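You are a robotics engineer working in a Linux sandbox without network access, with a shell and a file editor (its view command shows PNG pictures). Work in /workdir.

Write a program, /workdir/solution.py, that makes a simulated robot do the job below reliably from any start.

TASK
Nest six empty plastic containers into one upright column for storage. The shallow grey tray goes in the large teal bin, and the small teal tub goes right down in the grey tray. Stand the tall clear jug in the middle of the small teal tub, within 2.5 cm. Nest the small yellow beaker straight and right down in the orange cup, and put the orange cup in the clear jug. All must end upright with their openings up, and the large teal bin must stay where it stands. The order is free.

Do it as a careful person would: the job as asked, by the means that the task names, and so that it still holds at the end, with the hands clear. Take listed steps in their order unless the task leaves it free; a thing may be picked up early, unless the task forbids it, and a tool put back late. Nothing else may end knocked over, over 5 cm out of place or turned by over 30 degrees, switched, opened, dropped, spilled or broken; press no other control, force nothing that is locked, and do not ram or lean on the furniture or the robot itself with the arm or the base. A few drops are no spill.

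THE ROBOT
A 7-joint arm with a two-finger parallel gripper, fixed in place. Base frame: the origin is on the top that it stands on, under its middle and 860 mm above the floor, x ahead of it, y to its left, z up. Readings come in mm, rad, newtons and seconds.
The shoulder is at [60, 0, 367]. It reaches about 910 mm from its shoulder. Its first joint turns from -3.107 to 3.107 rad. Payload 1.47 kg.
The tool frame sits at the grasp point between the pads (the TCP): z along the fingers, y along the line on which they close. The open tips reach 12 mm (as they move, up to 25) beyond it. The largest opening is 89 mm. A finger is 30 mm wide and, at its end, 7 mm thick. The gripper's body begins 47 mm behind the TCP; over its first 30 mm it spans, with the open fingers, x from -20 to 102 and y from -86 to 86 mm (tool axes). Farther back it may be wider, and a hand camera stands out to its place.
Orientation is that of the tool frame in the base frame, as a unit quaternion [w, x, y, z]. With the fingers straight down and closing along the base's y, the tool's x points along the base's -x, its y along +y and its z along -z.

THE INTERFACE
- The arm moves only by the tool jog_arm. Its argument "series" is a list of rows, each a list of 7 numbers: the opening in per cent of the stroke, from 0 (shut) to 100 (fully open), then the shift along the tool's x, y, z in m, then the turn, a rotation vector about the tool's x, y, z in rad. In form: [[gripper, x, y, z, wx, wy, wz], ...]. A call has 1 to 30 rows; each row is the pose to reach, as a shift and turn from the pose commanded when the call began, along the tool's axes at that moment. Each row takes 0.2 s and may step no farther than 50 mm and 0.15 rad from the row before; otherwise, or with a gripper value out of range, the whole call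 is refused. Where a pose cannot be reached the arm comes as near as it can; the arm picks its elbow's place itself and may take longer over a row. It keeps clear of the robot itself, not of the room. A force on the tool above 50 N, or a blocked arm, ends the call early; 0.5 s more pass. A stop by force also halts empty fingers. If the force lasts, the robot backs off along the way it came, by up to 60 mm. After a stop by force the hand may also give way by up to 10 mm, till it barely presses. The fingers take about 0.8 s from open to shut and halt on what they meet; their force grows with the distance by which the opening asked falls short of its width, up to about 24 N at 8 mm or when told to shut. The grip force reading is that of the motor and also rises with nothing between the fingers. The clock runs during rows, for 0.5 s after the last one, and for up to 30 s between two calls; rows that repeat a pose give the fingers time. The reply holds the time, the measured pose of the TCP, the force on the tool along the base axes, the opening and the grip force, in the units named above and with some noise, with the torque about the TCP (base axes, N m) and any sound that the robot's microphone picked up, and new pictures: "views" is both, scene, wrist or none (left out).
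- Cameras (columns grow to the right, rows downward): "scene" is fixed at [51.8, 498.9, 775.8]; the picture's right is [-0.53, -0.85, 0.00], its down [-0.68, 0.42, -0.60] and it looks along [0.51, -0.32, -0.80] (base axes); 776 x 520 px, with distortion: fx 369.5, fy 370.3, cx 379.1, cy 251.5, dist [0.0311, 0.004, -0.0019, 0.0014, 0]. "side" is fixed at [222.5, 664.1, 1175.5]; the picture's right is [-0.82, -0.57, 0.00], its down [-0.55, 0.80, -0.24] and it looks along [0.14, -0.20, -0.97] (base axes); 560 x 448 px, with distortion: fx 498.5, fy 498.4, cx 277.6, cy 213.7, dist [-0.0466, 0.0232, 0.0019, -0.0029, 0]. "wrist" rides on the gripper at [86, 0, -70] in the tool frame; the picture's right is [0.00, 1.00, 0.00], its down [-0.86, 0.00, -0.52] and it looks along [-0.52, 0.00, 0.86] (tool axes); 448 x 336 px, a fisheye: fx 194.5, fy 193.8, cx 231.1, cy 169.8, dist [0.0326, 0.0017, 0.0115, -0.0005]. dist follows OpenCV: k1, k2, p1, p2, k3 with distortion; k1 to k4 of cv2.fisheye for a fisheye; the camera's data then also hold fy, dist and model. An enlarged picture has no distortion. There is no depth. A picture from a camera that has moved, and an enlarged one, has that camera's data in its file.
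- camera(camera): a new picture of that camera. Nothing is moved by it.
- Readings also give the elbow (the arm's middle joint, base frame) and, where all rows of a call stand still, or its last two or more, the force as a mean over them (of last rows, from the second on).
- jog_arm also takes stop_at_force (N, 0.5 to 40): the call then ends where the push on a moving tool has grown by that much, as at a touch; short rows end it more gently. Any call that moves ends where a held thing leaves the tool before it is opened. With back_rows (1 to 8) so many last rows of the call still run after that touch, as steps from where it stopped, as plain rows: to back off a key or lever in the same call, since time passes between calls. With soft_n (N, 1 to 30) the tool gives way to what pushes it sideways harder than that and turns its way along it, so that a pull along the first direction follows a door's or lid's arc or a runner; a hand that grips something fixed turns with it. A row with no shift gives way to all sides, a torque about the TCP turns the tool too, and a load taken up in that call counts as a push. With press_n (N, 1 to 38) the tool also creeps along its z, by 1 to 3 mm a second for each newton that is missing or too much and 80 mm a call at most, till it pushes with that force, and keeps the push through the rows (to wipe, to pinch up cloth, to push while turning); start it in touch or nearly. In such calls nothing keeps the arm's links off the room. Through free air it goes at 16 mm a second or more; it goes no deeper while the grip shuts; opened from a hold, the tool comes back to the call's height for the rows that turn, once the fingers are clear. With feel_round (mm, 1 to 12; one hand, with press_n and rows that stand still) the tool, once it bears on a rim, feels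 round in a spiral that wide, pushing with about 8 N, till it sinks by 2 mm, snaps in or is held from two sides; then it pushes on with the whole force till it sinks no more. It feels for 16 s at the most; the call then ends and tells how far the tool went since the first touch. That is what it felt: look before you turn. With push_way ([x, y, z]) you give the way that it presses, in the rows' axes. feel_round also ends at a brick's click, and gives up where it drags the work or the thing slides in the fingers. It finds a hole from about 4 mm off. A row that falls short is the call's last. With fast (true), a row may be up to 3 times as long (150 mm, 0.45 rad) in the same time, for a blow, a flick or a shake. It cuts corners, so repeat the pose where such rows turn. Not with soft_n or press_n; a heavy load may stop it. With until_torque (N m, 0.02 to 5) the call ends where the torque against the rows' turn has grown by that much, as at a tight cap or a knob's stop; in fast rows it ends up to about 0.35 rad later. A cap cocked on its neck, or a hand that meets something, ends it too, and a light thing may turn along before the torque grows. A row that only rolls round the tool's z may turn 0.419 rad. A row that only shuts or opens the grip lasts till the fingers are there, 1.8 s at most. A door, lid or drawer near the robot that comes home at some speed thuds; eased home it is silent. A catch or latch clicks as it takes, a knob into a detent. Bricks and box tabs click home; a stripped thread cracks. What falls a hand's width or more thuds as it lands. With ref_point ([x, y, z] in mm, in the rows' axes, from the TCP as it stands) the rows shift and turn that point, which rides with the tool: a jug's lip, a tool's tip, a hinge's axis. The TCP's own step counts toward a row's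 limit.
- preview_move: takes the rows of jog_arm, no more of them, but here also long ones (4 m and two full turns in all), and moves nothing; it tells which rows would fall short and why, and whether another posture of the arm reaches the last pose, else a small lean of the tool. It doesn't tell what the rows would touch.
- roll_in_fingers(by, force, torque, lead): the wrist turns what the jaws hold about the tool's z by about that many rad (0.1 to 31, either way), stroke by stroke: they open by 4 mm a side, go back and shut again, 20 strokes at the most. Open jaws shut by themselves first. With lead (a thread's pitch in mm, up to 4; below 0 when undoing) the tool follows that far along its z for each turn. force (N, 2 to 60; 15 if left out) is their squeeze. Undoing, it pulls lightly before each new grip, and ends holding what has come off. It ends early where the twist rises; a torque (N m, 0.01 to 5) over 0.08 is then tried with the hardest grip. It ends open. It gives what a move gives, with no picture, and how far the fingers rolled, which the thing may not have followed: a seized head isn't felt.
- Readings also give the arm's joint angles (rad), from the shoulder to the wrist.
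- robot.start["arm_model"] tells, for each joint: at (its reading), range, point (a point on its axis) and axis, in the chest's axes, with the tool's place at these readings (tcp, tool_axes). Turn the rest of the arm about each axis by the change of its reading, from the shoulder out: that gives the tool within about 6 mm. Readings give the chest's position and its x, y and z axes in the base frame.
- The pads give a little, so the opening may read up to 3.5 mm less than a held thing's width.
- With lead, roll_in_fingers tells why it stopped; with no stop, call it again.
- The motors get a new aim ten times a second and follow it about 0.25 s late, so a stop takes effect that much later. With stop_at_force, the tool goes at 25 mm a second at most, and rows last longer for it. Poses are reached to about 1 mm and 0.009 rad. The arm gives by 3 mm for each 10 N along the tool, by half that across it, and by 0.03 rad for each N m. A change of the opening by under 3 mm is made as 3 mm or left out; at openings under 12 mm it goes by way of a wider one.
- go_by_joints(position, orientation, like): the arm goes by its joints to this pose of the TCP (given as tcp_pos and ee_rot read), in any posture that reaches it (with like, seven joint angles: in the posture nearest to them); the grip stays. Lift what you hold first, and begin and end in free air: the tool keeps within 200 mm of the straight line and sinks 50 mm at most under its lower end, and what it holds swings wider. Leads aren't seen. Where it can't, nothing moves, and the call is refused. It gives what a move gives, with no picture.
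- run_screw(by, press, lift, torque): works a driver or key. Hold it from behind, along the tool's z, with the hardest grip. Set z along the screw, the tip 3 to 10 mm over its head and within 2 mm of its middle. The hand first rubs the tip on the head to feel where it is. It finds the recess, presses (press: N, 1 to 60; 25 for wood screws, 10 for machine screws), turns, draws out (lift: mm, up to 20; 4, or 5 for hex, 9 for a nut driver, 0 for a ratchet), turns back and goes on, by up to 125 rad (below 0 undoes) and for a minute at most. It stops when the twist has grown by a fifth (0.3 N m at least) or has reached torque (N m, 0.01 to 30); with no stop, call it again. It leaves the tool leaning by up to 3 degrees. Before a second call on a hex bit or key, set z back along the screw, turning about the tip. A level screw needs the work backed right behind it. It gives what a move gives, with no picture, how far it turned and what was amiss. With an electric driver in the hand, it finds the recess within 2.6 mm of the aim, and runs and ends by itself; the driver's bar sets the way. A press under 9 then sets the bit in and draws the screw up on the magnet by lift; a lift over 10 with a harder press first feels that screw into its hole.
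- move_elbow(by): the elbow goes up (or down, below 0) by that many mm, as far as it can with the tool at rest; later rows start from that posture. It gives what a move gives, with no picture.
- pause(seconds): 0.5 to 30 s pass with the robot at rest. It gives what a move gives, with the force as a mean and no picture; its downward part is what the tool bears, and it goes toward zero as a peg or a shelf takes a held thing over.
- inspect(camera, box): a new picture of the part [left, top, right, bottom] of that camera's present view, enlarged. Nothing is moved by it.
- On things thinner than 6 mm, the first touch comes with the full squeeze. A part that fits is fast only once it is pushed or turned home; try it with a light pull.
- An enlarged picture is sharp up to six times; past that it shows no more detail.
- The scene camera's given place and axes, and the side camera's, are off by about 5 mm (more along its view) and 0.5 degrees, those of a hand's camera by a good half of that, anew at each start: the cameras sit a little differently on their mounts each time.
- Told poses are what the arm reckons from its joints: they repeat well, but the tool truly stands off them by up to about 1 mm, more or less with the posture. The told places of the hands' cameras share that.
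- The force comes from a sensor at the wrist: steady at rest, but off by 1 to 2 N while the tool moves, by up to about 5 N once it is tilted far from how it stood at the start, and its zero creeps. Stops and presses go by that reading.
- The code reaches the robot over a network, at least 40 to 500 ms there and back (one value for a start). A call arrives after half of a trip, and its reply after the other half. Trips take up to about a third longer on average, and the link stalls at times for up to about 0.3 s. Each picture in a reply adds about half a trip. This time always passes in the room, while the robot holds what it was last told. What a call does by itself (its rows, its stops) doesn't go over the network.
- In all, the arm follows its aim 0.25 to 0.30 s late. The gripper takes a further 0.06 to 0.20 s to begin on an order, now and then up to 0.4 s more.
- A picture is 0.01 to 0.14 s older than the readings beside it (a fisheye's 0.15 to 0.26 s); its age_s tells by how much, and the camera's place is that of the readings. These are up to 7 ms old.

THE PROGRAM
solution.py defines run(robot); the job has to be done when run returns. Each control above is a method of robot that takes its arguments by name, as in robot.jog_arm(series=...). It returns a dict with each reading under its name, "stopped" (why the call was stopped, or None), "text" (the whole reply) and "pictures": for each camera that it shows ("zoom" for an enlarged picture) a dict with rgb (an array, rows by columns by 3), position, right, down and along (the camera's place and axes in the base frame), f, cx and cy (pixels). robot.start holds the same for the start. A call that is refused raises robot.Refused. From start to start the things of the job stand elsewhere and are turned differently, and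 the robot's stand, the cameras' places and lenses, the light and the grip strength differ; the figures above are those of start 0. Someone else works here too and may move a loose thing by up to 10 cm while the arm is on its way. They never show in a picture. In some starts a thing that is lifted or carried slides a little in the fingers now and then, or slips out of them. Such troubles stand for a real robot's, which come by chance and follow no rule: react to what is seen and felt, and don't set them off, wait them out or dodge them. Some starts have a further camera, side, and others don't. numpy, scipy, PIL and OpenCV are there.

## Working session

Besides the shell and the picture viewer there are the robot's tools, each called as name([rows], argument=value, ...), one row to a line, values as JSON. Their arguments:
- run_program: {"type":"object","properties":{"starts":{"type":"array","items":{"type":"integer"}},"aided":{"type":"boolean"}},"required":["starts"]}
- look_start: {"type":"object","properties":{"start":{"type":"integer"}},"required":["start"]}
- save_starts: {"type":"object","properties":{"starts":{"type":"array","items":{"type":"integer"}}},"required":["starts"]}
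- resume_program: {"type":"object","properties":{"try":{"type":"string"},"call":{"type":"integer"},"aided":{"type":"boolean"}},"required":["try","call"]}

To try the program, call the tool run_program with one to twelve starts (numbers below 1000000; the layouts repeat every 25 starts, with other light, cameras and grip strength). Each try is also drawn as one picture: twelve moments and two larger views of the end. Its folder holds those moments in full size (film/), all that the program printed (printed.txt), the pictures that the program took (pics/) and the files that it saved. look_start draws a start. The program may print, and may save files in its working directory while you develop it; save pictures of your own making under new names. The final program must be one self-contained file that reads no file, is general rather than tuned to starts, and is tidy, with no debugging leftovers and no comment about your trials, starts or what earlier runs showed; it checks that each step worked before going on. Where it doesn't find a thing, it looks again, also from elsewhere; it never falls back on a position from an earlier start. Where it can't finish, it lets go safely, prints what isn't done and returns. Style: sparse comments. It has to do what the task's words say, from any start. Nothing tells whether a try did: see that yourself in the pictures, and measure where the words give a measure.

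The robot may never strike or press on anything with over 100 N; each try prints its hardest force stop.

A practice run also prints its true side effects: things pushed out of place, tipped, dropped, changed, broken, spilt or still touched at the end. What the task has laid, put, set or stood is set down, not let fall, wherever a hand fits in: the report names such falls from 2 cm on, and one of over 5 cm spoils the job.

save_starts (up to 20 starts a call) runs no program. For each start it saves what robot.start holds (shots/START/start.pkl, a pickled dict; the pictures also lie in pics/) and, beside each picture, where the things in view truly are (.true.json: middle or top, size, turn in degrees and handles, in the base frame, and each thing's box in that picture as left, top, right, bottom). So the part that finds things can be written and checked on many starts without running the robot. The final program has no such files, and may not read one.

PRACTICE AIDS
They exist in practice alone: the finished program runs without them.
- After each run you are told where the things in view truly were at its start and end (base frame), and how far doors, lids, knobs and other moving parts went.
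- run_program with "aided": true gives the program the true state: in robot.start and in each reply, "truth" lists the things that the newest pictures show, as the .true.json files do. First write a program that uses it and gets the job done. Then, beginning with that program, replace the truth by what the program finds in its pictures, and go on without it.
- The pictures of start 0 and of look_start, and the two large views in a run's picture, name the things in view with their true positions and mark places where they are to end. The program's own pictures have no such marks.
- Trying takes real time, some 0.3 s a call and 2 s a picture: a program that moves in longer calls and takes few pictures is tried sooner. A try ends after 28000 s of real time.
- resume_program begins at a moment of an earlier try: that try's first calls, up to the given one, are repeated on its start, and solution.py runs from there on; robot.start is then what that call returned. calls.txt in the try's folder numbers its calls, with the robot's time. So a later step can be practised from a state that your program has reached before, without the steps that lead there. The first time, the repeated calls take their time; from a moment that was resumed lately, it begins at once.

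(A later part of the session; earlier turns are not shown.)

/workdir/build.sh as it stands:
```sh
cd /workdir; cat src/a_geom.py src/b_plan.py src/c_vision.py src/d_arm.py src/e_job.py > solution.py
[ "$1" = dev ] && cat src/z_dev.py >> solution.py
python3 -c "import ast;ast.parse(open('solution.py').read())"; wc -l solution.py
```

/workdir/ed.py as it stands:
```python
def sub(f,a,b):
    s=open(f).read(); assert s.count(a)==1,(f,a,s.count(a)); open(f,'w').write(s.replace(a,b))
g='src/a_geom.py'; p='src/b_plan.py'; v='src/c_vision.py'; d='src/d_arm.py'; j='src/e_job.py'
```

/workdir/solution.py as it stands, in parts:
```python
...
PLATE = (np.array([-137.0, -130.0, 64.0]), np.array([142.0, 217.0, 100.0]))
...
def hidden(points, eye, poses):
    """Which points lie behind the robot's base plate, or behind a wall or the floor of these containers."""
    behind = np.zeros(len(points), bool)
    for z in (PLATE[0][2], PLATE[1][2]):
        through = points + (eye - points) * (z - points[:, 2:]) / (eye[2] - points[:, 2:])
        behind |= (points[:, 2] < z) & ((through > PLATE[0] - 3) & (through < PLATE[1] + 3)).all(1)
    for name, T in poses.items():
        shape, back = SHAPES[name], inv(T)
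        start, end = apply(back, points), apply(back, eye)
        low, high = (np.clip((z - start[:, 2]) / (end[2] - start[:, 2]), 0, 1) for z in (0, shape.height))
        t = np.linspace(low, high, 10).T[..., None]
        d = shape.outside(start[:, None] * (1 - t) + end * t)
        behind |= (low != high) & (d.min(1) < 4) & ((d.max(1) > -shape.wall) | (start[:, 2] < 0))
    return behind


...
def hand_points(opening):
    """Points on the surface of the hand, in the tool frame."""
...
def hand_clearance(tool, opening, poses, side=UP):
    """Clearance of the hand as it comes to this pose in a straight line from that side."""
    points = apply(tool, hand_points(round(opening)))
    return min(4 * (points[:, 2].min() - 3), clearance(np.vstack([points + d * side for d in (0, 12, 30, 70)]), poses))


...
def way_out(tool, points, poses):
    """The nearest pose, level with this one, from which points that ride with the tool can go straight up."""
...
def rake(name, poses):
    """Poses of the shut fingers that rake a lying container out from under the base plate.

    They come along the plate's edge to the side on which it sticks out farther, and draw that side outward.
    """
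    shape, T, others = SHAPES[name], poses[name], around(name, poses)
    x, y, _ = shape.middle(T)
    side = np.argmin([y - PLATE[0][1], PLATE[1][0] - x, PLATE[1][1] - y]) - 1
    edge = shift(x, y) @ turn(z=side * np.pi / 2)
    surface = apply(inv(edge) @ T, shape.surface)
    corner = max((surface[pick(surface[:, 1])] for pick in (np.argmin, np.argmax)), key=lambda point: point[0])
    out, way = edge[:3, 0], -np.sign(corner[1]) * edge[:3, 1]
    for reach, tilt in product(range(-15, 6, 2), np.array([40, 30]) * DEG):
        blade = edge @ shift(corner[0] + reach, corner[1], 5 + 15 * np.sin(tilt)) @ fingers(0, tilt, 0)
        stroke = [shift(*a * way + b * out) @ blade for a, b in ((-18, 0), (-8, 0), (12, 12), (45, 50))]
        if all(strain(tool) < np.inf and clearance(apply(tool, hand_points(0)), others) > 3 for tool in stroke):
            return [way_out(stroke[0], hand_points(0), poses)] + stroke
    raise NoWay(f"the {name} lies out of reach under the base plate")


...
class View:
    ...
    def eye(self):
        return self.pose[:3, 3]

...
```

```bash
cd /workdir && cat src/e_job.py
```

```text
# ---------------------------------------------------------------- the bench

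# Slack of a fit along x, y and z and about them.
STANDING = (99, 99, 15, 0.05, 0.05, 99)
ASKEW = (99, 99, 30, 30, 30, 99)
NUDGED = (99, 99, 0.3, 0.05, 0.05, 99)
RESTING = (99, 99, 2, 0.05, 0.05, 99)
PINCHED = (50, 1.5, 50, 2, 50, 2)
HANGING = (0.8, 0.7, 50, 2, 50, 2)


class Bench:
    """What is known of the containers, and the looking that keeps it true.

    Poses are in the base frame; those of the load, outermost first, are in the tool frame.
    """

    def __init__(self, robot, arm):
        self.robot, self.arm = robot, arm
        self.poses = {}
        self.load = {}
        self.mount = np.eye(4)
        self.fixed = [camera for camera in ("scene", "side") if camera in robot.start["pictures"]]
        self.first = [View(picture, hand=self.hand()) for picture in robot.start["pictures"].values()]
        self.wide, self.wide_tool = View(robot.start["pictures"]["wrist"]), arm.pose
        self.seen = self.spare = self.home = None

    def hand(self):
        return apply(self.arm.pose, hand_points(round(self.arm.width)))

    def view(self, camera="wrist"):
        picture = self.robot.camera(camera=camera)["pictures"][camera]
        return View(picture, self.mount if camera == "wrist" else np.eye(4), self.hand())

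    def close_up(self, name):
        points = apply(self.wide_tool @ inv(self.arm.pose) @ self.poses[name], SHAPES[name].surface)
        pixels, size = self.wide.project(points), np.array(self.wide.rgb.shape[1::-1])
        corners = np.clip(pixels.min(0) - 18, 0, size - 40), np.clip(pixels.max(0) + 18, 40, size)
        picture = self.robot.inspect(camera="wrist", box=np.int32(corners).ravel().tolist())["pictures"]["zoom"]
        return View(picture, self.mount, self.hand())

    def contents(self, name):
        return [n for n in SHAPES if holds(name, n, self.poses)]

    def record(self, name, T):
        """Notes a container's pose; what it holds goes with it."""
        if name in self.poses:
            turned = heading(inv(self.poses[name]) @ T)
            T = T @ turn(z=-turned if SHAPES[name].round else np.pi * (abs(turned) > np.pi / 2))
            for n in self.contents(name):
                self.poses[n] = T @ inv(self.poses[name]) @ self.poses[n]
        self.poses[name] = T

    def fit(self, name, view, slack, span, T=None):
        shape, T = SHAPES[name], self.poses[name] if T is None else T
        others = {n: P for n, P in self.poses.items() if n != name}
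        others.update({n: self.arm.pose @ P for n, P in self.load.items()})
        if lying(T):
            return Fit(name, T, view, around(name, self.poses), shift(*shape.middle(T)), slack, span)
        slack = (*slack[:5], 0.05) if shape.round else slack
        return Fit(name, T, view, others, T @ shift(z=shape.height), slack, span)

    def measure(self, name, view):
        """The best fit near the container's last pose: standing, or else askew on other rims or on its side."""
        shape, T = SHAPES[name], self.poses[name]
        fits = [self.fit(name, view, STANDING, 20, T if lying(T) else upright(T))]
        if fits[0].support < 0.85 and not shape.round:
            sight = view.eye - shape.middle(T)
            fits += [self.fit(name, view, ASKEW, 20, shift(*sight * (z - T[2, 3]) / sight[2]) @ T)
                     for z in (T[2, 3], 20, 40, 60)]
            for _ in range(2):
                fits.append(self.fit(name, view, ASKEW, 12, max(fits, key=Fit.merit).pose))
        elif fits[0].support < 0.72 and name in SMALL:
            for (x, y, _), yaw in product((shape.middle(T), patch(name, view, shape.middle(T))), TURNS[::3]):
                fits.append(self.fit(name, view, RESTING, 25, shape.on_side(x, y, yaw)))
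        return max(fits, key=Fit.merit)

    def riding(self):
        """Points on the hand and its load, in the tool frame."""
        points = [hand_points(round(width)) for width in {self.arm.width, max(self.arm.width, self.arm.opening)}]
        return np.vstack(points + [apply(P, SHAPES[n].surface) for n, P in self.load.items()])

    def travel(self, goal, least_height=0.0):
        legs = safe_route(self.arm.aim, self.arm.roll, goal, self.riding(), self.poses, least_height)
        self.arm.follow(legs, 32 if self.load else 42)

    def bring_camera(self, goal, least_height):
        self.arm.opening = STROKE
        with suppress(Short):
            self.travel(goal, least_height)

    def look(self, name, rolled=0.0):
        """Measures a container from close above; returns whether it is there."""
        for _ in range(3):
            before = self.poses[name]
            self.bring_camera(viewpoint(name, before, self.poses, rolled), 200)
            self.seen = self.close_up(name)
            fit = self.measure(name, self.seen)
            sure = fit.merit() > 45 if lying(fit.pose) else fit.support > (0.55 if SHAPES[name].round else 0.65)
            if not sure or fit.count < 60 or fit.pose[2, 3] < -15:
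                return False
            self.record(name, fit.pose)
            if apart(before, self.poses[name])[0] < 15:
                break
        return True

    def station(self, azimuth, radius=380, height=450, tilt=5 * DEG):
        place = shift(SHOULDER[0]) @ turn(z=azimuth) @ shift(radius, 0, height)
        self.bring_camera(place @ turn(y=-tilt) @ FINGERS_DOWN, 400)

    def overview(self, azimuth):
        """Views of the bench in this direction, from two high poses of the hand and from the fixed cameras."""
        self.station(azimuth)
        self.arm.square_up()
        near = self.view()
        self.station(azimuth, 600, 430, 25 * DEG)
        return [near] + [self.view(camera) for camera in ("wrist", *self.fixed)]

    def find(self, names, azimuth):
        """Searches the bench for these containers, from further sides if need be."""
        missing = list(names)
        for aside in (0, 0.6, -0.6):
            views = self.overview(azimuth + aside)
            guesses = {name: candidates(name, views) for name in missing}
            for name, poses in guesses.items():
                self.record(name, poses[0])
            missing = [name for name, poses in guesses.items() if not any(self.holds_up(name, T) for T in poses)]
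            if not missing:
                return
        raise Lost(f"not found: {', '.join(missing)}")

    def holds_up(self, name, T):
        self.record(name, T)
        try:
            return self.look(name)
        except NoWay:
            return False

    def survey(self):
        azimuths = [polar(candidates(name, self.first, count=1)[0])[1] for name in SHAPES]
        self.find(SHAPES, np.median(azimuths) + 0.1)
        self.calibrate()
        for T in self.poses.values():
            T[2, 3] = 0
        self.spare, self.home = self.poses["tub"], self.poses["bin"]

    def calibrate(self):
        """Finds how the hand's camera sits on its mount: views of the cup from three sides have to agree."""
        for _ in range(3):
            slopes, misses = [], []
            for rolled in (0.0, 1.6, -1.6):
                if self.look("cup", rolled):
                    slopes.append(np.hstack([-self.seen.pose[:3, :3], np.eye(3, 2)]))
                    misses.append(self.poses["cup"][:3, 3])
            if len(slopes) == 3:
                answer, misfit = np.linalg.lstsq(np.vstack(slopes), np.concatenate(misses), rcond=None)[:2]
                if misfit.sum() < 12:
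                    self.mount = shift(*answer[:3])
                    return
            self.confirm("cup")
        raise Lost("the hand's camera gives no consistent views of the cup")

    def shows(self, inner):
        """Whether the last close view shows this container inside the one that was looked at."""
        level = self.fit(inner, self.seen, RESTING, 30).pose
        fit = max(self.fit(inner, self.seen, STANDING, 20), self.fit(inner, self.seen, STANDING, 4, level),
                  key=lambda fit: fit.support)
        if fit.support < 0.6 or fit.count < 30:
            return False
        self.record(inner, fit.pose)
        return True

    def confirm(self, name):
        """Measures a container afresh, with a cup or beaker in it, and searches for what is not there."""
        azimuth = polar(self.poses[name])[1]
        if name == "tray" and holds("tray", "tub", self.poses):
            return
        if not self.look(name):
            self.find([name], azimuth)
        if SHAPES[name].round and not lying(self.poses[name]):
            for inner in self.contents(name):
                if not (self.shows(inner) or any(self.look(name, r) and self.shows(inner) for r in (1.2, -1.2))):
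                    self.find([inner], azimuth)
                    self.confirm(inner)
                    break

    def review(self):
        """Measures everything afresh."""
        self.station(polar(self.arm.aim)[1])
        self.arm.square_up()
        for name in ("bin", "tub", "tray", "jug", "cup", "beaker"):
            if not any(holds(outer, name, self.poses) for outer in ("jug", "cup")):
                self.confirm(name)

    def bin_moved(self):
        if self.home is None:
            return False
        with suppress(Trouble, self.robot.Refused):
            self.look("bin")
        return np.linalg.norm((self.poses["bin"] - self.home)[:2, 3]) > 25

    def spot(self, name):
        """Finds a container that has been moved a little, without travelling; returns whether it did."""
        views = [self.view(camera) for camera in ("wrist", *self.fixed)]
        for T in candidates(name, views, self.poses[name][:2, 3], (300, 300)):
            fit = self.fit(name, views[0], STANDING, 16, T)
            if fit.support > 0.6 and fit.count > 50:
                self.record(name, fit.pose)
                return True
        return False


# ---------------------------------------------------------------- the job

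SAG = {"tray": 42, "tub": 42, "jug": 25}


class Job:
    def __init__(self, robot):
        self.arm = Arm(robot)
        self.bench = Bench(robot, self.arm)
        self.poses = self.bench.poses
        self.troubles = (Trouble, robot.Refused)
        self.grip = None
        self.tried = []
        self.wary = True

    def seated(self, name, into):
        if not holds(into, name, self.poses):
            return False
        local = inv(self.poses[into]) @ self.poses[name]
        centred = name != "jug" or np.hypot(*local[:2, 3]) < 15
        return centred and local[2, 3] < FLOOR + 4 and slant(self.poses[name]) < 4 * DEG

    def unfinished(self):
        return [(name, into) for name, into in STEPS if not self.seated(name, into)]

    def rise(self):
        """Goes straight up until the fingers are clear of the containers around them."""
        here = self.arm.aim
        tops = [T[2, 3] + SHAPES[n].height for n, T in self.poses.items()
                if SHAPES[n].outside(apply(inv(T), here[:3, 3])) < 100]
        height = max(tops, default=0) + 55 - here[2, 3]
        if height > 25:
            self.arm.follow([[shift(z=20) @ here]], 8)
        if height > 0:
            self.arm.move(shift(z=height) @ here)

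    def hover(self, name):
        """Brings the open fingers just above the grip, and makes sure that nothing below them has been moved."""
        bench, grip = self.bench, self.grip
        self.arm.opening = grip.jaws.wide
        for _ in range(3):
            try:
                bench.travel(grip.off(), 190 * (self.arm.aim[2, 3] > 190))
            except (NoWay, Short):
                raise Trouble(f"the hand does not get to the {name}")
            view, before = bench.view(), self.poses[name]
            fit = bench.fit(name, view, RESTING, 12)
            if fit.count < 40 and not self.wary:
                break
            if fit.support < 0.47 or fit.count < 40:
                raise Trouble(f"the {name} is not below the fingers")
            bench.record(name, fit.pose)
            grip.tool = self.poses[name] @ inv(before) @ grip.tool
            if posture(grip.tool)[0] > WRIST_RANGE[1] + 2:
                raise Trouble(f"the {name} has been moved")
            if apart(before, self.poses[name])[0] < 5:
                break
        for other, T in around(name, self.poses).items():
            nested = any(holds(outer, other, self.poses) for outer in self.poses)
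            if self.wary and not nested and apart(T, grip.tool)[0] < 300:
                fit = bench.fit(other, view, NUDGED, 10)
                if fit.count > 80 and fit.support < 0.11:
                    raise Trouble(f"the {other} has been moved")

    def pick(self, name):
        arm, grip, jaws = self.arm, self.grip, self.grip.jaws
        arm.move(grip.off(12))
        if arm.feel(grip.tool, 5) or apart(arm.pose, grip.tool)[0] > 6:
            arm.move(grip.off(12), 10)
            raise Trouble(f"the hand does not get down to the {name}")
        arm.jaws(0)
        if not jaws.least < arm.width < jaws.most:
            arm.jaws(max(jaws.wide, arm.width + 8))
            arm.move(grip.off(12), 10)
            raise Trouble(f"the fingers did not shut on the {name}")
        taken = inv(grip.hold) @ inv(self.poses[name])
        self.bench.load = {n: taken @ self.poses.pop(n) for n in [name] + self.bench.contents(name)}
        arm.holding = True
        if lying(arm.aim @ self.bench.load[name]):
            grip.tool = way_out(arm.aim, self.bench.riding(), self.poses)
            arm.move(grip.tool, 12)
        arm.move(shift(z=25) @ arm.aim, 12)

    def watch_load(self, name, view):
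        """Measures how the container sits in the fingers; sinking and turning are likelier than a level shift."""
        tool, load = self.arm.pose, self.bench.load
        plumb = tool @ turn(y=np.arctan2(-tool[2, 0], -tool[2, 2]))
        fits = [Fit(name, tool @ load[name], view, self.poses, plumb, slack, span)
                for slack in (HANGING, PINCHED) for span in (4, 10, 25)]
        fit = max(fits, key=lambda fit: fit.support - 0.005 * np.linalg.norm(fit.change) - 0.003 * fit.slack[0])
        if fit.support < 0.22:
            raise Trouble(f"the {name} sits badly in the fingers")
        slid = inv(tool) @ fit.pose @ inv(load[name])
        load.update({n: slid @ P for n, P in load.items()})

    def watch_target(self, into, view):
        """Checks that the container below is still where it was measured."""
        fit = self.bench.fit(into, view, NUDGED, 8)
        if fit.count > 60 and fit.support < 0.3:
            self.arm.move(shift(z=110) @ self.arm.aim)
            if not self.bench.spot(into):
                raise Trouble(f"the {into} has been moved")
        elif fit.count > 60 and fit.support > 0.5 and (SHAPES[into].round or apart(fit.start, fit.pose)[0] > 4):
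            self.bench.record(into, fit.pose)

    def watch(self, name, into):
        view = self.bench.view()
        self.watch_load(name, view)
        self.watch_target(into, view)

    def approach(self, name, into):
        """The tool's poses with the load in its seat, and just clear of the rims over it."""
        hold = inv(self.bench.load[name])
        seat = best_seat(name, into, hold, self.grip.jaws.loose, self.poses, self.arm.aim)[1]
        if seat is None:
            raise Trouble(f"there is no way to seat the {name}")
        top = max(apply(T, SHAPES[n].surface)[:, 2].max() for n, T in self.poses.items()
                  if n == into or holds(n, into, self.poses))
        return seat @ hold, shift(z=top + 14 - apply(seat, SHAPES[name].surface)[:, 2].min()) @ seat @ hold

    def carry(self, name, into):
        """Takes the load over its seat, high enough to clear the rims even if it sags in the fingers on the way."""
        self.watch_load(name, self.bench.view())
        high = shift(z=SAG.get(name, 0)) @ self.approach(name, into)[1]
        self.bench.travel(high, high[2, 3])
        self.watch(name, into)

    def line_up(self, name, into):
        """Corrects until the load is just over its seat; returns the tool's pose at the seat."""
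        for _ in range(6):
            goal, above = self.approach(name, into)
            off, angle = apart(self.arm.aim, above)
            if off < 4 and angle < 2 * DEG:
                self.arm.move(above)
                return goal
            self.bench.travel(above)
            self.watch(name, into)
        raise Trouble(f"the {name} does not stay in line with the {into}")

    def insert(self, name, into):
        arm = self.arm
        for _ in range(3):
            goal = self.line_up(name, into)
            above = arm.aim
            if not arm.feel(shift(z=9) @ goal, 5):
                # In the jug the hand would touch first, and its knuckles need room to spread.
                tight = name == "cup"
                if arm.feel(shift(z=-2 if tight else -5) @ goal, 2, 3) and tight:
                    arm.move(shift(z=2) @ arm.aim)
                return
            arm.move(above)
            self.watch(name, into)
        raise Trouble(f"the {name} does not go down into the {into}")

    def set_down(self):
        """Lowers the load until it bears on something."""
        lowest = min(apply(self.arm.aim @ P, SHAPES[n].surface)[:, 2].min() for n, P in self.bench.load.items())
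        self.arm.feel(shift(z=-lowest - 10) @ self.arm.aim, 3, 3)

    def release(self):
        """Lets go, and expects the load to stand upright on the floor below it."""
        arm, load = self.arm, self.bench.load
        name, held = next(iter(load.items()))
        x, y, _ = SHAPES[name].middle(arm.pose @ held)
        floors = [T[2, 3] + FLOOR for n, T in self.poses.items() if holds(n, name, {n: T, name: shift(x, y, T[2, 3])})]
        standing = shift(x, y, max(floors, default=0)) @ turn(z=heading(arm.pose @ held))
        self.poses.update({n: standing @ inv(held) @ P for n, P in load.items()})
        self.bench.load, arm.holding = {}, False
        arm.jaws(max(self.grip.jaws.loose, arm.width + 5))

    def take(self, name, into):
        self.grip = best_grip(name, into, self.poses, self.tried)
        self.tried.append(self.grip.tool)
        self.hover(name)
        self.pick(name)

    def put_on_bench(self, name, places):
        self.take(name, places)
        try:
            self.bench.travel(shift(z=25) @ self.grip.seat @ self.grip.hold)
        except (NoWay, Short):
            raise Trouble(f"the {name} cannot be put down from this grip")
        self.set_down()
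        self.release()
        self.rise()
        self.bench.confirm(name)

    def make_room(self, name):
        """Nests the boxes first, and then stands the nearest round container where the tub stood."""
        for step in self.unfinished():
            if not SHAPES[step[0]].round:
                self.nest(*step)
        nearest = min({"jug", "cup"} - {name}, key=lambda n: apart(self.poses[n], self.poses[name])[0])
        self.bench.confirm(nearest)
        self.put_on_bench(nearest, [(self.bench.spare @ turn(z=yaw), 0.0) for yaw in TURNS])
        self.bench.spare = None

    def rake_out(self, name):
        arm, stroke = self.arm, rake(name, self.poses)
        arm.jaws(0)
        self.bench.travel(shift(z=25) @ stroke[0], 190)
        for tool in stroke:
            if arm.feel(tool, 4, 6):
                break
        arm.move(way_out(arm.aim, hand_points(0), around(name, self.poses)), 12)
        arm.move(shift(z=120) @ arm.aim)

    def stand_up(self, name):
        with suppress(NoWay):
            return self.put_on_bench(name, bench_seats(name, self.poses))
        with suppress(NoWay):
            if clearance(apply(self.poses[name], SHAPES[name].surface), {}) < 12:
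                return self.rake_out(name)
        if self.bench.spare is None:
            raise NoWay(f"the {name} lies where the hand cannot get at it")
        return self.make_room(name)

    def nest(self, name, into):
        tall_neighbour = ["jug"] * bool(apart(self.poses["jug"], self.poses[name])[0] < 260)
        for part in dict.fromkeys([into, *tall_neighbour, name]):
            self.bench.confirm(part)
            if lying(self.poses[part]):
                self.stand_up(part)
                return
        self.take(name, into)
        self.carry(name, into)
        self.insert(name, into)
        self.release()
        self.rise()
        if name == "jug":
            self.bench.look(into)
        self.bench.confirm(into if name in SMALL else name)
        if not self.seated(name, into):
            raise Trouble(f"the {name} is not seated in the {into}")

    def recover(self):
        """Puts back what is still held, and gets the hand clear."""
        with suppress(*self.troubles):
            if self.arm.holding:
                self.bench.travel(shift(z=30) @ self.grip.tool)
        with suppress(*self.troubles):
            if self.arm.holding:
                self.set_down()
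        with suppress(*self.troubles):
            if self.bench.load:
                self.release()
            self.rise()

    def run(self):
        look, surveyed, dead_ends = self.bench.survey, False, 0
        for _ in range(30):
            try:
                if look:
                    look()
                look, surveyed = None, True
                if not self.unfinished():
                    return
                self.nest(*self.unfinished()[0])
                self.wary, dead_ends = True, 0
            except self.troubles as trouble:
                self.recover()
                dead_ends += isinstance(trouble, NoWay)
                if dead_ends > 3:
                    raise Lost(trouble)
                print(f"Trying again: {trouble}.")
                look, self.wary = self.bench.review if surveyed else self.bench.survey, False
        raise Lost("too many attempts")


def run(robot):
    job = Job(robot)
    try:
        job.run()
    except Lost as reason:
        print(f"Stopped: {reason}.")
    for name, into in job.unfinished():
        print(f"Not done: the {name} is not seated in the {into}.")
    if job.bench.bin_moved():
        print("Not done: the bin has not stayed where it stood.")
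```

```bash
cd /workdir && python3 - <<'E'
from ed import *
sub(g,"""        through = points + (eye - points) * (z - points[:, 2:]) / (eye[2] - points[:, 2:])
        behind |= (points[:, 2] < z) & ((through > PLATE[0] - 3) & (through < PLATE[1] + 3)).all(1)
""","""        through = points + (eye - points) * (z - points[:, 2:]) / np.maximum(eye[2] - points[:, 2:], 1)
        behind |= (points[:, 2] < z) & (z < eye[2]) & ((through > PLATE[0] - 3) & (through < PLATE[1] + 3)).all(1)
""")
sub(p,"""            return [way_out(stroke[0], hand_points(0), poses)] + stroke
""","""            entry, leave = way_out(stroke[0], hand_points(0), poses), way_out(stroke[-1], hand_points(0), others)
            if min(hand_clearance(entry, 0, poses), hand_clearance(leave, 0, others)) > 3:
                return [entry] + stroke
""")
E
sh build.sh; cat t_under.py; time python3 t_under.py; awk 'length>120' solution.py; python3 -m pyflakes solution.py 2>&1 | head
```

```text
1445 solution.py
import numpy as np, time, sys
from solution import *
from multiprocessing import Pool
S=SHAPES['beaker']
P={'bin':shift(700,200),'tray':shift(905,-61)@turn(z=-48*DEG),'tub':shift(572,-86)@turn(z=-87*DEG),'jug':shift(420,60),'cup':shift(412,-122)}
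def work(a):
    x,y,yaw=a
    poses=dict(P,beaker=S.on_side(x,y,yaw*DEG)); out=[]; t=time.time()
    for k in range(3):
        try: g=best_grip('beaker',bench_seats('beaker',poses),poses,[])
        except NoWay:
            try:
                i,a,_,_,b=rake('beaker',poses); r=''
                try: safe_route(shift(400,0,300)@FINGERS_DOWN,0,shift(z=25)@i,hand_points(0),poses,190)
                except NoWay: r='NOIN'
                out.append('sweep %s -> %s tilt %.0f wd %.0f %s'%(np.round(apply(a,np.array([0,0,tip(0)]))),np.round(apply(b,np.array([0,0,tip(0)]))),slant(a@FINGERS_DOWN)/DEG,posture(a)[0],r))
            except NoWay: out.append('none')
            break
        others=around('beaker',poses)
        pts=np.vstack([hand_points(60),apply(inv(g.hold),S.surface)]); w=way_out(g.tool,pts,others); start=shift(z=25)@w
        try: safe_route(start,roll(start),shift(z=25)@g.seat@g.hold,pts,others); r='ok'
        except NoWay: r='NOROUTE'
        hi=shift(400,0,300)@FINGERS_DOWN
        try: safe_route(hi,0,g.off(),hand_points(round(g.jaws.wide)),poses,190)
        except NoWay: r+=' NOIN'
        out.append('sl%.0f/%.0f w%.0f side%.1f gap%.0f %s'%(slant(g.tool@FINGERS_DOWN)/DEG,slant(g.hold@FINGERS_DOWN)/DEG,g.jaws.wide,g.side[2],g.clearance(others),r))
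        if not lying(g.seat): break
        poses['beaker']=g.seat
    return '%s %.0fs %s'%((round(x),round(y),yaw),time.time()-t,' | '.join(out))
def rest(az,yaw):
    for r in range(120,220):
        x,y=r*np.cos(az*DEG),r*np.sin(az*DEG)
        if np.hypot(*apply(S.on_side(x,y,yaw*DEG),S.surface)[:,:2].T).min()>PED: return x,y,yaw
if __name__=='__main__':
    T=S.on_side(131.9,69.7,137*DEG); PED=np.hypot(*apply(T,S.surface)[:,:2].T).min(); print('nearest',PED)
    cases=[(131.9,69.7,137)]+[rest(az,az+d) for az in (-90,-70,-40,-30,-20,0,30) for d in (90,120,60)]
    with Pool(2) as p:
        for r in p.imap(work,cases): print(r)
nearest 111.99181806826086
(132, 70, 137) 2s sweep [129.   9.  15.] -> [179.  72.  15.] tilt 40 wd 208 
(0, -141, 0) 4s sl30/90 w88 side0.9 gap12 ok | sl42/45 w74 side1.0 gap33 ok
(0, -155, 30) 4s sl45/90 w88 side0.7 gap9 ok | sl42/45 w74 side1.0 gap26 ok
(0, -151, -30) 5s sl45/90 w88 side0.7 gap8 ok | sl42/45 w74 side1.0 gap25 ok
(48, -132, 20) 2s sweep [ 109. -132.   15.] -> [  46. -182.   15.] tilt 40 wd 269 
(53, -146, 50) 4s sl38/125 w71 side0.8 gap6 ok | sl32/55 w74 side1.0 gap28 ok
(52, -142, -10) 5s sl45/90 w88 side0.7 gap15 ok | sl42/45 w74 side1.0 gap19 ok
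(108, -91, 50) 1s none
(119, -100, 80) 2s sweep [ 123. -157.   15.] -> [173. -94.  15.] tilt 40 wd 244 
(116, -97, 20) 2s sweep [123. -39.  15.] -> [ 173. -102.   15.] tilt 40 wd 206 
(122, -70, 60) 2s sweep [ 116. -132.   15.] -> [166. -69.  15.] tilt 40 wd 227 
(134, -77, 90) 5s sl45/90 w88 side0.7 gap4 ok | sl32/55 w74 side1.0 gap38 ok
(131, -75, 30) 2s sweep [131. -14.  15.] -> [181. -77.  15.] tilt 40 wd 210 
(132, -48, 70) 2s sweep [ 130. -108.   15.] -> [180. -45.  15.] tilt 40 wd 229 
(146, -53, 100) 5s sl45/90 w88 side0.7 gap6 ok | sl42/45 w74 side1.0 gap31 ok
(142, -52, 40) 2s sweep [134.  12.  15.] -> [184. -51.  15.] tilt 40 wd 213 
(141, 0, 90) 5s sl45/90 w88 side0.7 gap9 ok | sl32/55 w74 side1.0 gap17 ok
(155, 0, 120) 2s sweep [148.  63.  15.] -> [198.   0.  15.] tilt 40 wd 232 
(151, 0, 60) 2s sweep [141. -61.  15.] -> [191.   2.  15.] tilt 40 wd 225 
(122, 70, 120) 2s sweep [116. 134.  15.] -> [166.  71.  15.] tilt 40 wd 227 
(134, 77, 150) 4s sl48/135 w71 side0.7 gap2 ok | sl32/55 w74 side1.0 gap34 ok
(131, 75, 90) 4s sl45/90 w88 side0.7 gap2 ok | sl42/45 w74 side1.0 gap20 ok
python3.13: No module named pyflakes
real	0m35.641s
user	1m6.444s
sys	0m0.248s
```

run_program(starts=[1047,1048,1049,1050,1051,1052,1053,1054,1055,1056,1057,1058], aided=false)

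```text
start 1047: the program ran to its end; ended at 265 s after 144 calls; force stops 0; side effects: none; picture: runs/050_start1047/film.png
truly, at the start (base frame, mm): lotion tray middle [567.0, -622.0, 20.0], turned -57.0 degrees; room caddy middle [636.0, -354.0, 30.0], turned 135.0 degrees; capsule tub middle [412.0, -484.0, 30.0], turned -124.0 degrees; litre jug middle [352.0, -280.0, 75.0], turned -34.0 degrees; small beaker middle [148.0, -170.0, 35.0], turned -83.0 degrees; measuring cup middle [213.0, -343.0, 40.0], turned 8.0 degrees
truly, at the end (base frame, mm): lotion tray middle [636.0, -356.0, 24.0], turned -45.0 degrees; room caddy middle [636.0, -354.0, 30.0], turned 135.0 degrees; capsule tub middle [635.0, -357.0, 38.0], turned -45.0 degrees; litre jug middle [634.0, -357.0, 87.0], turned -39.0 degrees; small beaker middle [628.0, -361.0, 55.0], turned -56.0 degrees; measuring cup middle [628.0, -361.0, 56.0], turned 33.0 degrees
truly, parts that move: table scale tare button slides from 0 (shut) to 2 (open) mm: -0 at the start, -0 to -0 on the way, -0 at the end

start 1048: the program ran to its end; ended at 275 s after 147 calls; force stops 0; side effects: none; picture: runs/050_start1048/film.png
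truly, at the start (base frame, mm): lotion tray middle [806.0, -6.0, 20.0], turned -176.0 degrees; room caddy middle [700.0, 200.0, 30.0], turned -180.0 degrees; capsule tub middle [580.0, -84.0, 30.0], turned 98.0 degrees; litre jug middle [420.0, 60.0, 75.0], turned -180.0 degrees; small beaker middle [240.0, -50.0, 35.0], turned -40.0 degrees; measuring cup middle [442.0, -100.0, 40.0], turned -116.0 degrees
truly, at the end (base frame, mm): lotion tray middle [701.0, 200.0, 24.0], turned 180.0 degrees; room caddy middle [700.0, 200.0, 30.0], turned 180.0 degrees; capsule tub middle [700.0, 200.0, 38.0], turned 180.0 degrees; litre jug middle [700.0, 199.0, 87.0], turned -166.0 degrees; small beaker middle [700.0, 202.0, 55.0], turned 0.0 degrees; measuring cup middle [700.0, 202.0, 56.0], turned -73.0 degrees
truly, parts that move: table scale tare button slides from 0 (shut) to 2 (open) mm: -0 at the start, -0 to -0 on the way, -0 at the end

start 1049: the program ran to its end; ended at 294 s after 144 calls; force stops 0; side effects: none; picture: runs/050_start1049/film.png
truly, at the start (base frame, mm): lotion tray middle [923.0, -37.0, 20.0], turned 53.0 degrees; room caddy middle [750.0, 200.0, 30.0], turned 180.0 degrees; capsule tub middle [637.0, -75.0, 30.0], turned 83.0 degrees; litre jug middle [470.0, 60.0, 75.0], turned 180.0 degrees; small beaker middle [305.0, -7.0, 35.0], turned 151.0 degrees; measuring cup middle [491.0, -102.0, 40.0], turned -5.0 degrees
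truly, at the end (base frame, mm): lotion tray middle [737.0, 196.0, 24.0], turned 0.0 degrees; room caddy middle [750.0, 200.0, 30.0], turned 180.0 degrees; capsule tub middle [737.0, 197.0, 38.0], turned 180.0 degrees; litre jug middle [737.0, 194.0, 87.0], turned 165.0 degrees; small beaker middle [743.0, 201.0, 55.0], turned 121.0 degrees; measuring cup middle [743.0, 201.0, 56.0], turned -21.0 degrees
truly, parts that move: table scale tare button slides from 0 (shut) to 2 (open) mm: -0 at the start, -0 to -0 on the way, -0 at the end

start 1050: the program ran to its end; ended at 284 s after 145 calls; force stops 0; side effects: none; picture: runs/050_start1050/film.png
truly, at the start (base frame, mm): lotion tray middle [652.0, 571.0, 20.0], turned 119.0 degrees; room caddy middle [389.0, 672.0, 30.0], turned -135.0 degrees; capsule tub middle [481.0, 424.0, 30.0], turned -135.0 degrees; litre jug middle [315.0, 339.0, 75.0], turned -121.0 degrees; small beaker middle [240.0, 127.0, 35.0], turned -84.0 degrees; measuring cup middle [384.0, 227.0, 40.0], turned -20.0 degrees
truly, at the end (base frame, mm): lotion tray middle [379.0, 655.0, 24.0], turned 45.0 degrees; room caddy middle [389.0, 672.0, 30.0], turned -135.0 degrees; capsule tub middle [381.0, 654.0, 38.0], turned 45.0 degrees; litre jug middle [379.0, 655.0, 87.0], turned -74.0 degrees; small beaker middle [383.0, 656.0, 55.0], turned -38.0 degrees; measuring cup middle [383.0, 656.0, 56.0], turned 45.0 degrees
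truly, parts that move: table scale tare button slides from 0 (shut) to 2 (open) mm: -0 at the start, -0 to -0 on the way, -0 at the end

start 1051: the program ran to its end; ended at 362 s after 171 calls; force stops 0; side effects: none; picture: runs/050_start1051/film.png
truly, at the start (base frame, mm): lotion tray middle [879.0, -53.0, 20.0], turned -164.0 degrees; room caddy middle [700.0, 200.0, 30.0], turned 180.0 degrees; capsule tub middle [638.0, -20.0, 30.0], turned 78.0 degrees; litre jug middle [420.0, 60.0, 75.0], turned 180.0 degrees; small beaker middle [267.0, -46.0, 35.0], turned 15.0 degrees; measuring cup middle [440.0, -104.0, 40.0], turned 114.0 degrees
truly, at the end (base frame, mm): lotion tray middle [700.0, 199.0, 24.0], turned 180.0 degrees; room caddy middle [700.0, 200.0, 30.0], turned 180.0 degrees; capsule tub middle [700.0, 199.0, 38.0], turned 0.0 degrees; litre jug middle [700.0, 198.0, 87.0], turned -163.0 degrees; small beaker middle [693.0, 206.0, 55.0], turned 65.0 degrees; measuring cup middle [693.0, 206.0, 56.0], turned 165.0 degrees
truly, parts that move: table scale tare button slides from 0 (shut) to 2 (open) mm: -0 at the start, -0 to -0 on the way, -0 at the end
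Trying again: the tray is not below the fingers.

start 1052: the program ran to its end; ended at 286 s after 144 calls; force stops 0; side effects: none; picture: runs/050_start1052/film.png
truly, at the start (base frame, mm): lotion tray middle [647.0, 554.0, 20.0], turned -140.0 degrees; room caddy middle [353.0, 636.0, 30.0], turned -135.0 degrees; capsule tub middle [486.0, 400.0, 30.0], turned -144.0 degrees; litre jug middle [257.0, 392.0, 75.0], turned 46.0 degrees; small beaker middle [224.0, 277.0, 35.0], turned 57.0 degrees; measuring cup middle [370.0, 266.0, 40.0], turned 52.0 degrees
truly, at the end (base frame, mm): lotion tray middle [326.0, 625.0, 24.0], turned -135.0 degrees; room caddy middle [353.0, 636.0, 30.0], turned -135.0 degrees; capsule tub middle [327.0, 625.0, 38.0], turned -136.0 degrees; litre jug middle [326.0, 625.0, 87.0], turned 60.0 degrees; small beaker middle [336.0, 623.0, 55.0], turned 40.0 degrees; measuring cup middle [336.0, 623.0, 56.0], turned 96.0 degrees
truly, parts that move: table scale tare button slides from 0 (shut) to 2 (open) mm: -0 at the start, -0 to -0 on the way, -0 at the end

start 1053: the program ran to its end; ended at 300 s after 145 calls; force stops 0; side effects: none; picture: runs/050_start1053/film.png
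truly, at the start (base frame, mm): lotion tray middle [901.0, -83.0, 20.0], turned 11.0 degrees; room caddy middle [797.0, 201.0, 30.0], turned -176.0 degrees; capsule tub middle [638.0, -14.0, 30.0], turned -1.0 degrees; litre jug middle [429.0, 25.0, 75.0], turned -16.0 degrees; small beaker middle [268.0, -11.0, 35.0], turned 131.0 degrees; measuring cup middle [372.0, -117.0, 40.0], turned 121.0 degrees; open wax tin middle [480.0, 230.0, 7.0], turned 180.0 degrees
truly, at the end (base frame, mm): lotion tray middle [778.0, 197.0, 24.0], turned 3.0 degrees; room caddy middle [797.0, 201.0, 30.0], turned -176.0 degrees; capsule tub middle [780.0, 196.0, 38.0], turned -176.0 degrees; litre jug middle [779.0, 195.0, 87.0], turned -57.0 degrees; small beaker middle [779.0, 193.0, 55.0], turned 99.0 degrees; measuring cup middle [778.0, 193.0, 56.0], turned 103.0 degrees
truly, parts that move: table scale tare button slides from 0 (shut) to 2 (open) mm: -0 at the start, -0 to -0 on the way, -0 at the end

start 1054: the program ran to its end; ended at 340 s after 146 calls; force stops 0; side effects: none; picture: runs/050_start1054/film.png
truly, at the start (base frame, mm): lotion tray middle [676.0, 566.0, 20.0], turned -121.0 degrees; room caddy middle [416.0, 658.0, 30.0], turned 44.0 degrees; capsule tub middle [515.0, 412.0, 30.0], turned 119.0 degrees; litre jug middle [320.0, 344.0, 75.0], turned 103.0 degrees; small beaker middle [288.0, 166.0, 35.0], turned 72.0 degrees; measuring cup middle [428.0, 267.0, 40.0], turned -131.0 degrees
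truly, at the end (base frame, mm): lotion tray middle [407.0, 650.0, 24.0], turned -136.0 degrees; room caddy middle [416.0, 658.0, 30.0], turned 44.0 degrees; capsule tub middle [407.0, 651.0, 38.0], turned -136.0 degrees; litre jug middle [406.0, 651.0, 87.0], turned 160.0 degrees; small beaker middle [412.0, 652.0, 55.0], turned 128.0 degrees; measuring cup middle [412.0, 652.0, 56.0], turned -54.0 degrees
truly, parts that move: table scale tare button slides from 0 (shut) to 2 (open) mm: -0 at the start, -0 to -0 on the way, -0 at the end

start 1055: the program ran to its end; ended at 259 s after 142 calls; force stops 0; side effects: none; picture: runs/050_start1055/film.png
truly, at the start (base frame, mm): lotion tray middle [636.0, 594.0, 20.0], turned -135.0 degrees; room caddy middle [465.0, 697.0, 30.0], turned 46.0 degrees; capsule tub middle [506.0, 418.0, 30.0], turned 107.0 degrees; litre jug middle [238.0, 316.0, 75.0], turned -135.0 degrees; small beaker middle [286.0, 190.0, 35.0], turned -24.0 degrees; measuring cup middle [389.0, 262.0, 40.0], turned -135.0 degrees
truly, at the end (base frame, mm): lotion tray middle [433.0, 681.0, 24.0], turned -134.0 degrees; room caddy middle [465.0, 697.0, 30.0], turned 46.0 degrees; capsule tub middle [433.0, 681.0, 38.0], turned -133.0 degrees; litre jug middle [434.0, 677.0, 87.0], turned -175.0 degrees; small beaker middle [431.0, 683.0, 55.0], turned -55.0 degrees; measuring cup middle [432.0, 683.0, 56.0], turned -156.0 degrees
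truly, parts that move: table scale tare button slides from 0 (shut) to 2 (open) mm: -0 at the start, -0 to -0 on the way, -0 at the end

start 1056: the program ran to its end; ended at 325 s after 172 calls; force stops 0; side effects: none; picture: runs/050_start1056/film.png
truly, at the start (base frame, mm): lotion tray middle [907.0, -74.0, 20.0], turned 81.0 degrees; room caddy middle [764.0, 193.0, 30.0], turned 7.0 degrees; capsule tub middle [591.0, -75.0, 30.0], turned -73.0 degrees; litre jug middle [374.0, 28.0, 75.0], turned 98.0 degrees; small beaker middle [187.0, -28.0, 35.0], turned -16.0 degrees; measuring cup middle [289.0, -100.0, 40.0], turned -178.0 degrees
truly, at the end (base frame, mm): lotion tray middle [729.0, 176.0, 24.0], turned 7.0 degrees; room caddy middle [764.0, 193.0, 30.0], turned 7.0 degrees; capsule tub middle [730.0, 176.0, 38.0], turned 7.0 degrees; litre jug middle [732.0, 175.0, 87.0], turned 90.0 degrees; small beaker middle [735.0, 174.0, 55.0], turned -7.0 degrees; measuring cup middle [735.0, 174.0, 56.0], turned -153.0 degrees
truly, parts that move: table scale tare button slides from 0 (shut) to 2 (open) mm: -0 at the start, -0 to -0 on the way, -0 at the end
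Trying again: the tub is not below the fingers.

start 1057: the program ran to its end; ended at 333 s after 174 calls; force stops 0; side effects: none; picture: runs/050_start1057/film.png
truly, at the start (base frame, mm): lotion tray middle [587.0, -655.0, 20.0], turned -43.0 degrees; room caddy middle [636.0, -354.0, 30.0], turned 135.0 degrees; capsule tub middle [421.0, -484.0, 30.0], turned 25.0 degrees; litre jug middle [271.0, -214.0, 75.0], turned 173.0 degrees; small beaker middle [113.0, -180.0, 35.0], turned 175.0 degrees; measuring cup middle [156.0, -303.0, 40.0], turned 111.0 degrees; open wax tin middle [502.0, -177.0, 7.0], turned 135.0 degrees
truly, at the end (base frame, mm): lotion tray middle [638.0, -355.0, 24.0], turned -45.0 degrees; room caddy middle [636.0, -354.0, 30.0], turned 135.0 degrees; capsule tub middle [637.0, -353.0, 38.0], turned -46.0 degrees; litre jug middle [635.0, -353.0, 87.0], turned -172.0 degrees; small beaker middle [632.0, -359.0, 55.0], turned -135.0 degrees; measuring cup middle [631.0, -359.0, 56.0], turned 153.0 degrees
truly, parts that move: table scale tare button slides from 0 (shut) to 2 (open) mm: -0 at the start, -0 to -0 on the way, -0 at the end
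Trying again: the beaker is not below the fingers.

start 1058: the program ran to its end; ended at 288 s after 144 calls; force stops 0; side effects: none; picture: runs/050_start1058/film.png
truly, at the start (base frame, mm): lotion tray middle [649.0, 571.0, 20.0], turned 47.0 degrees; room caddy middle [431.0, 651.0, 30.0], turned -128.0 degrees; capsule tub middle [481.0, 424.0, 30.0], turned -135.0 degrees; litre jug middle [329.0, 353.0, 75.0], turned -129.0 degrees; small beaker middle [235.0, 184.0, 35.0], turned 162.0 degrees; measuring cup middle [431.0, 269.0, 40.0], turned 150.0 degrees
truly, at the end (base frame, mm): lotion tray middle [394.0, 625.0, 24.0], turned 52.0 degrees; room caddy middle [431.0, 651.0, 30.0], turned -128.0 degrees; capsule tub middle [392.0, 625.0, 38.0], turned -128.0 degrees; litre jug middle [391.0, 623.0, 87.0], turned -95.0 degrees; small beaker middle [401.0, 620.0, 55.0], turned 176.0 degrees; measuring cup middle [401.0, 619.0, 56.0], turned -162.0 degrees
truly, parts that move: table scale tare button slides from 0 (shut) to 2 (open) mm: -0 at the start, -0 to -0 on the way, -0 at the end
```

View /workdir/runs/050_start1057/film.png

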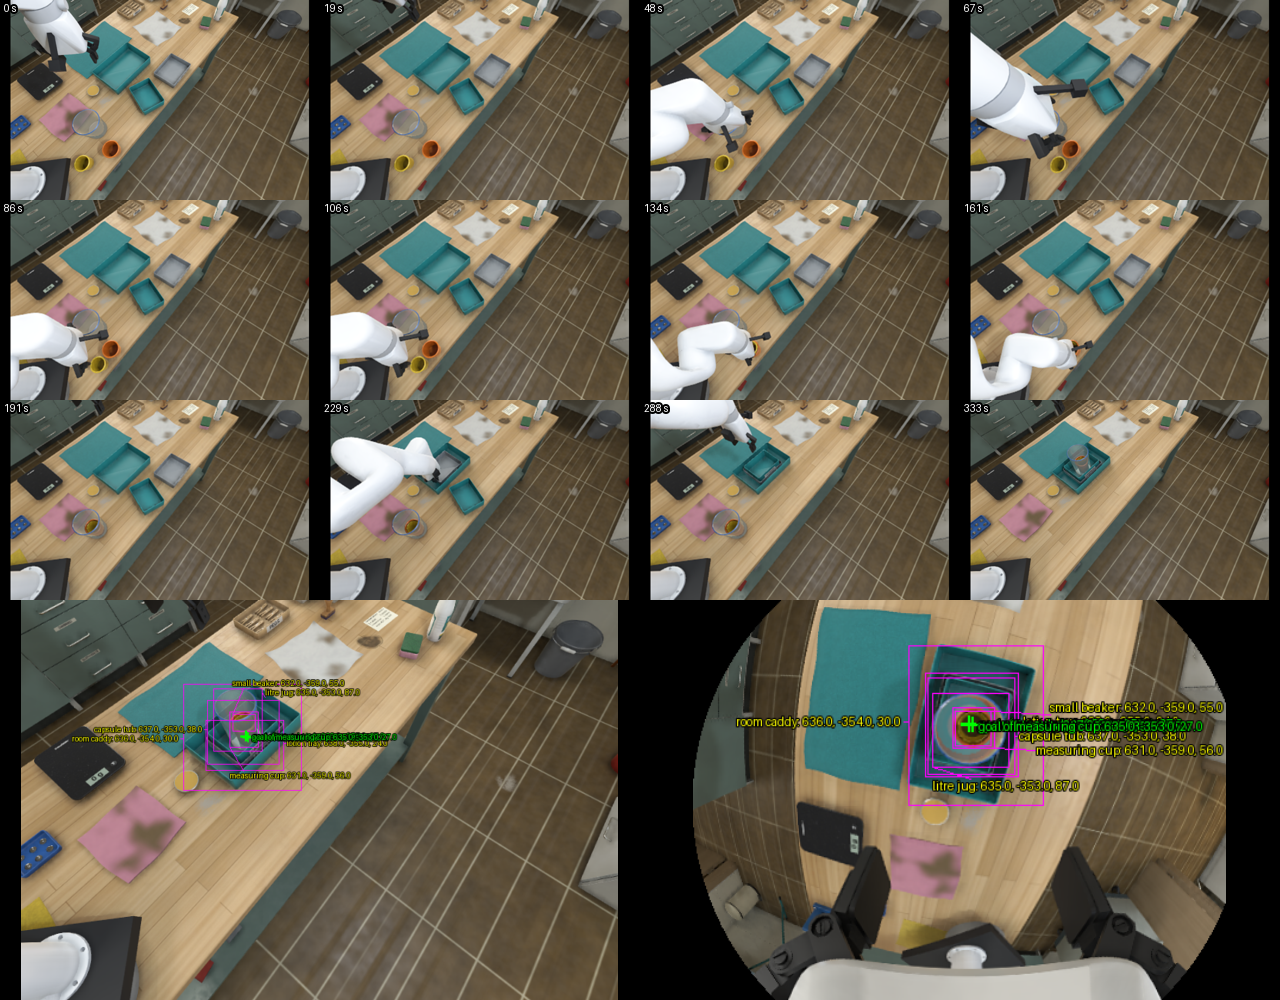

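```bash
cd /workdir && cp solution.py /tmp/final_050.py && rm -rf /tmp/src_050 && cp -r src /tmp/src_050
```

```text
(no output)
```

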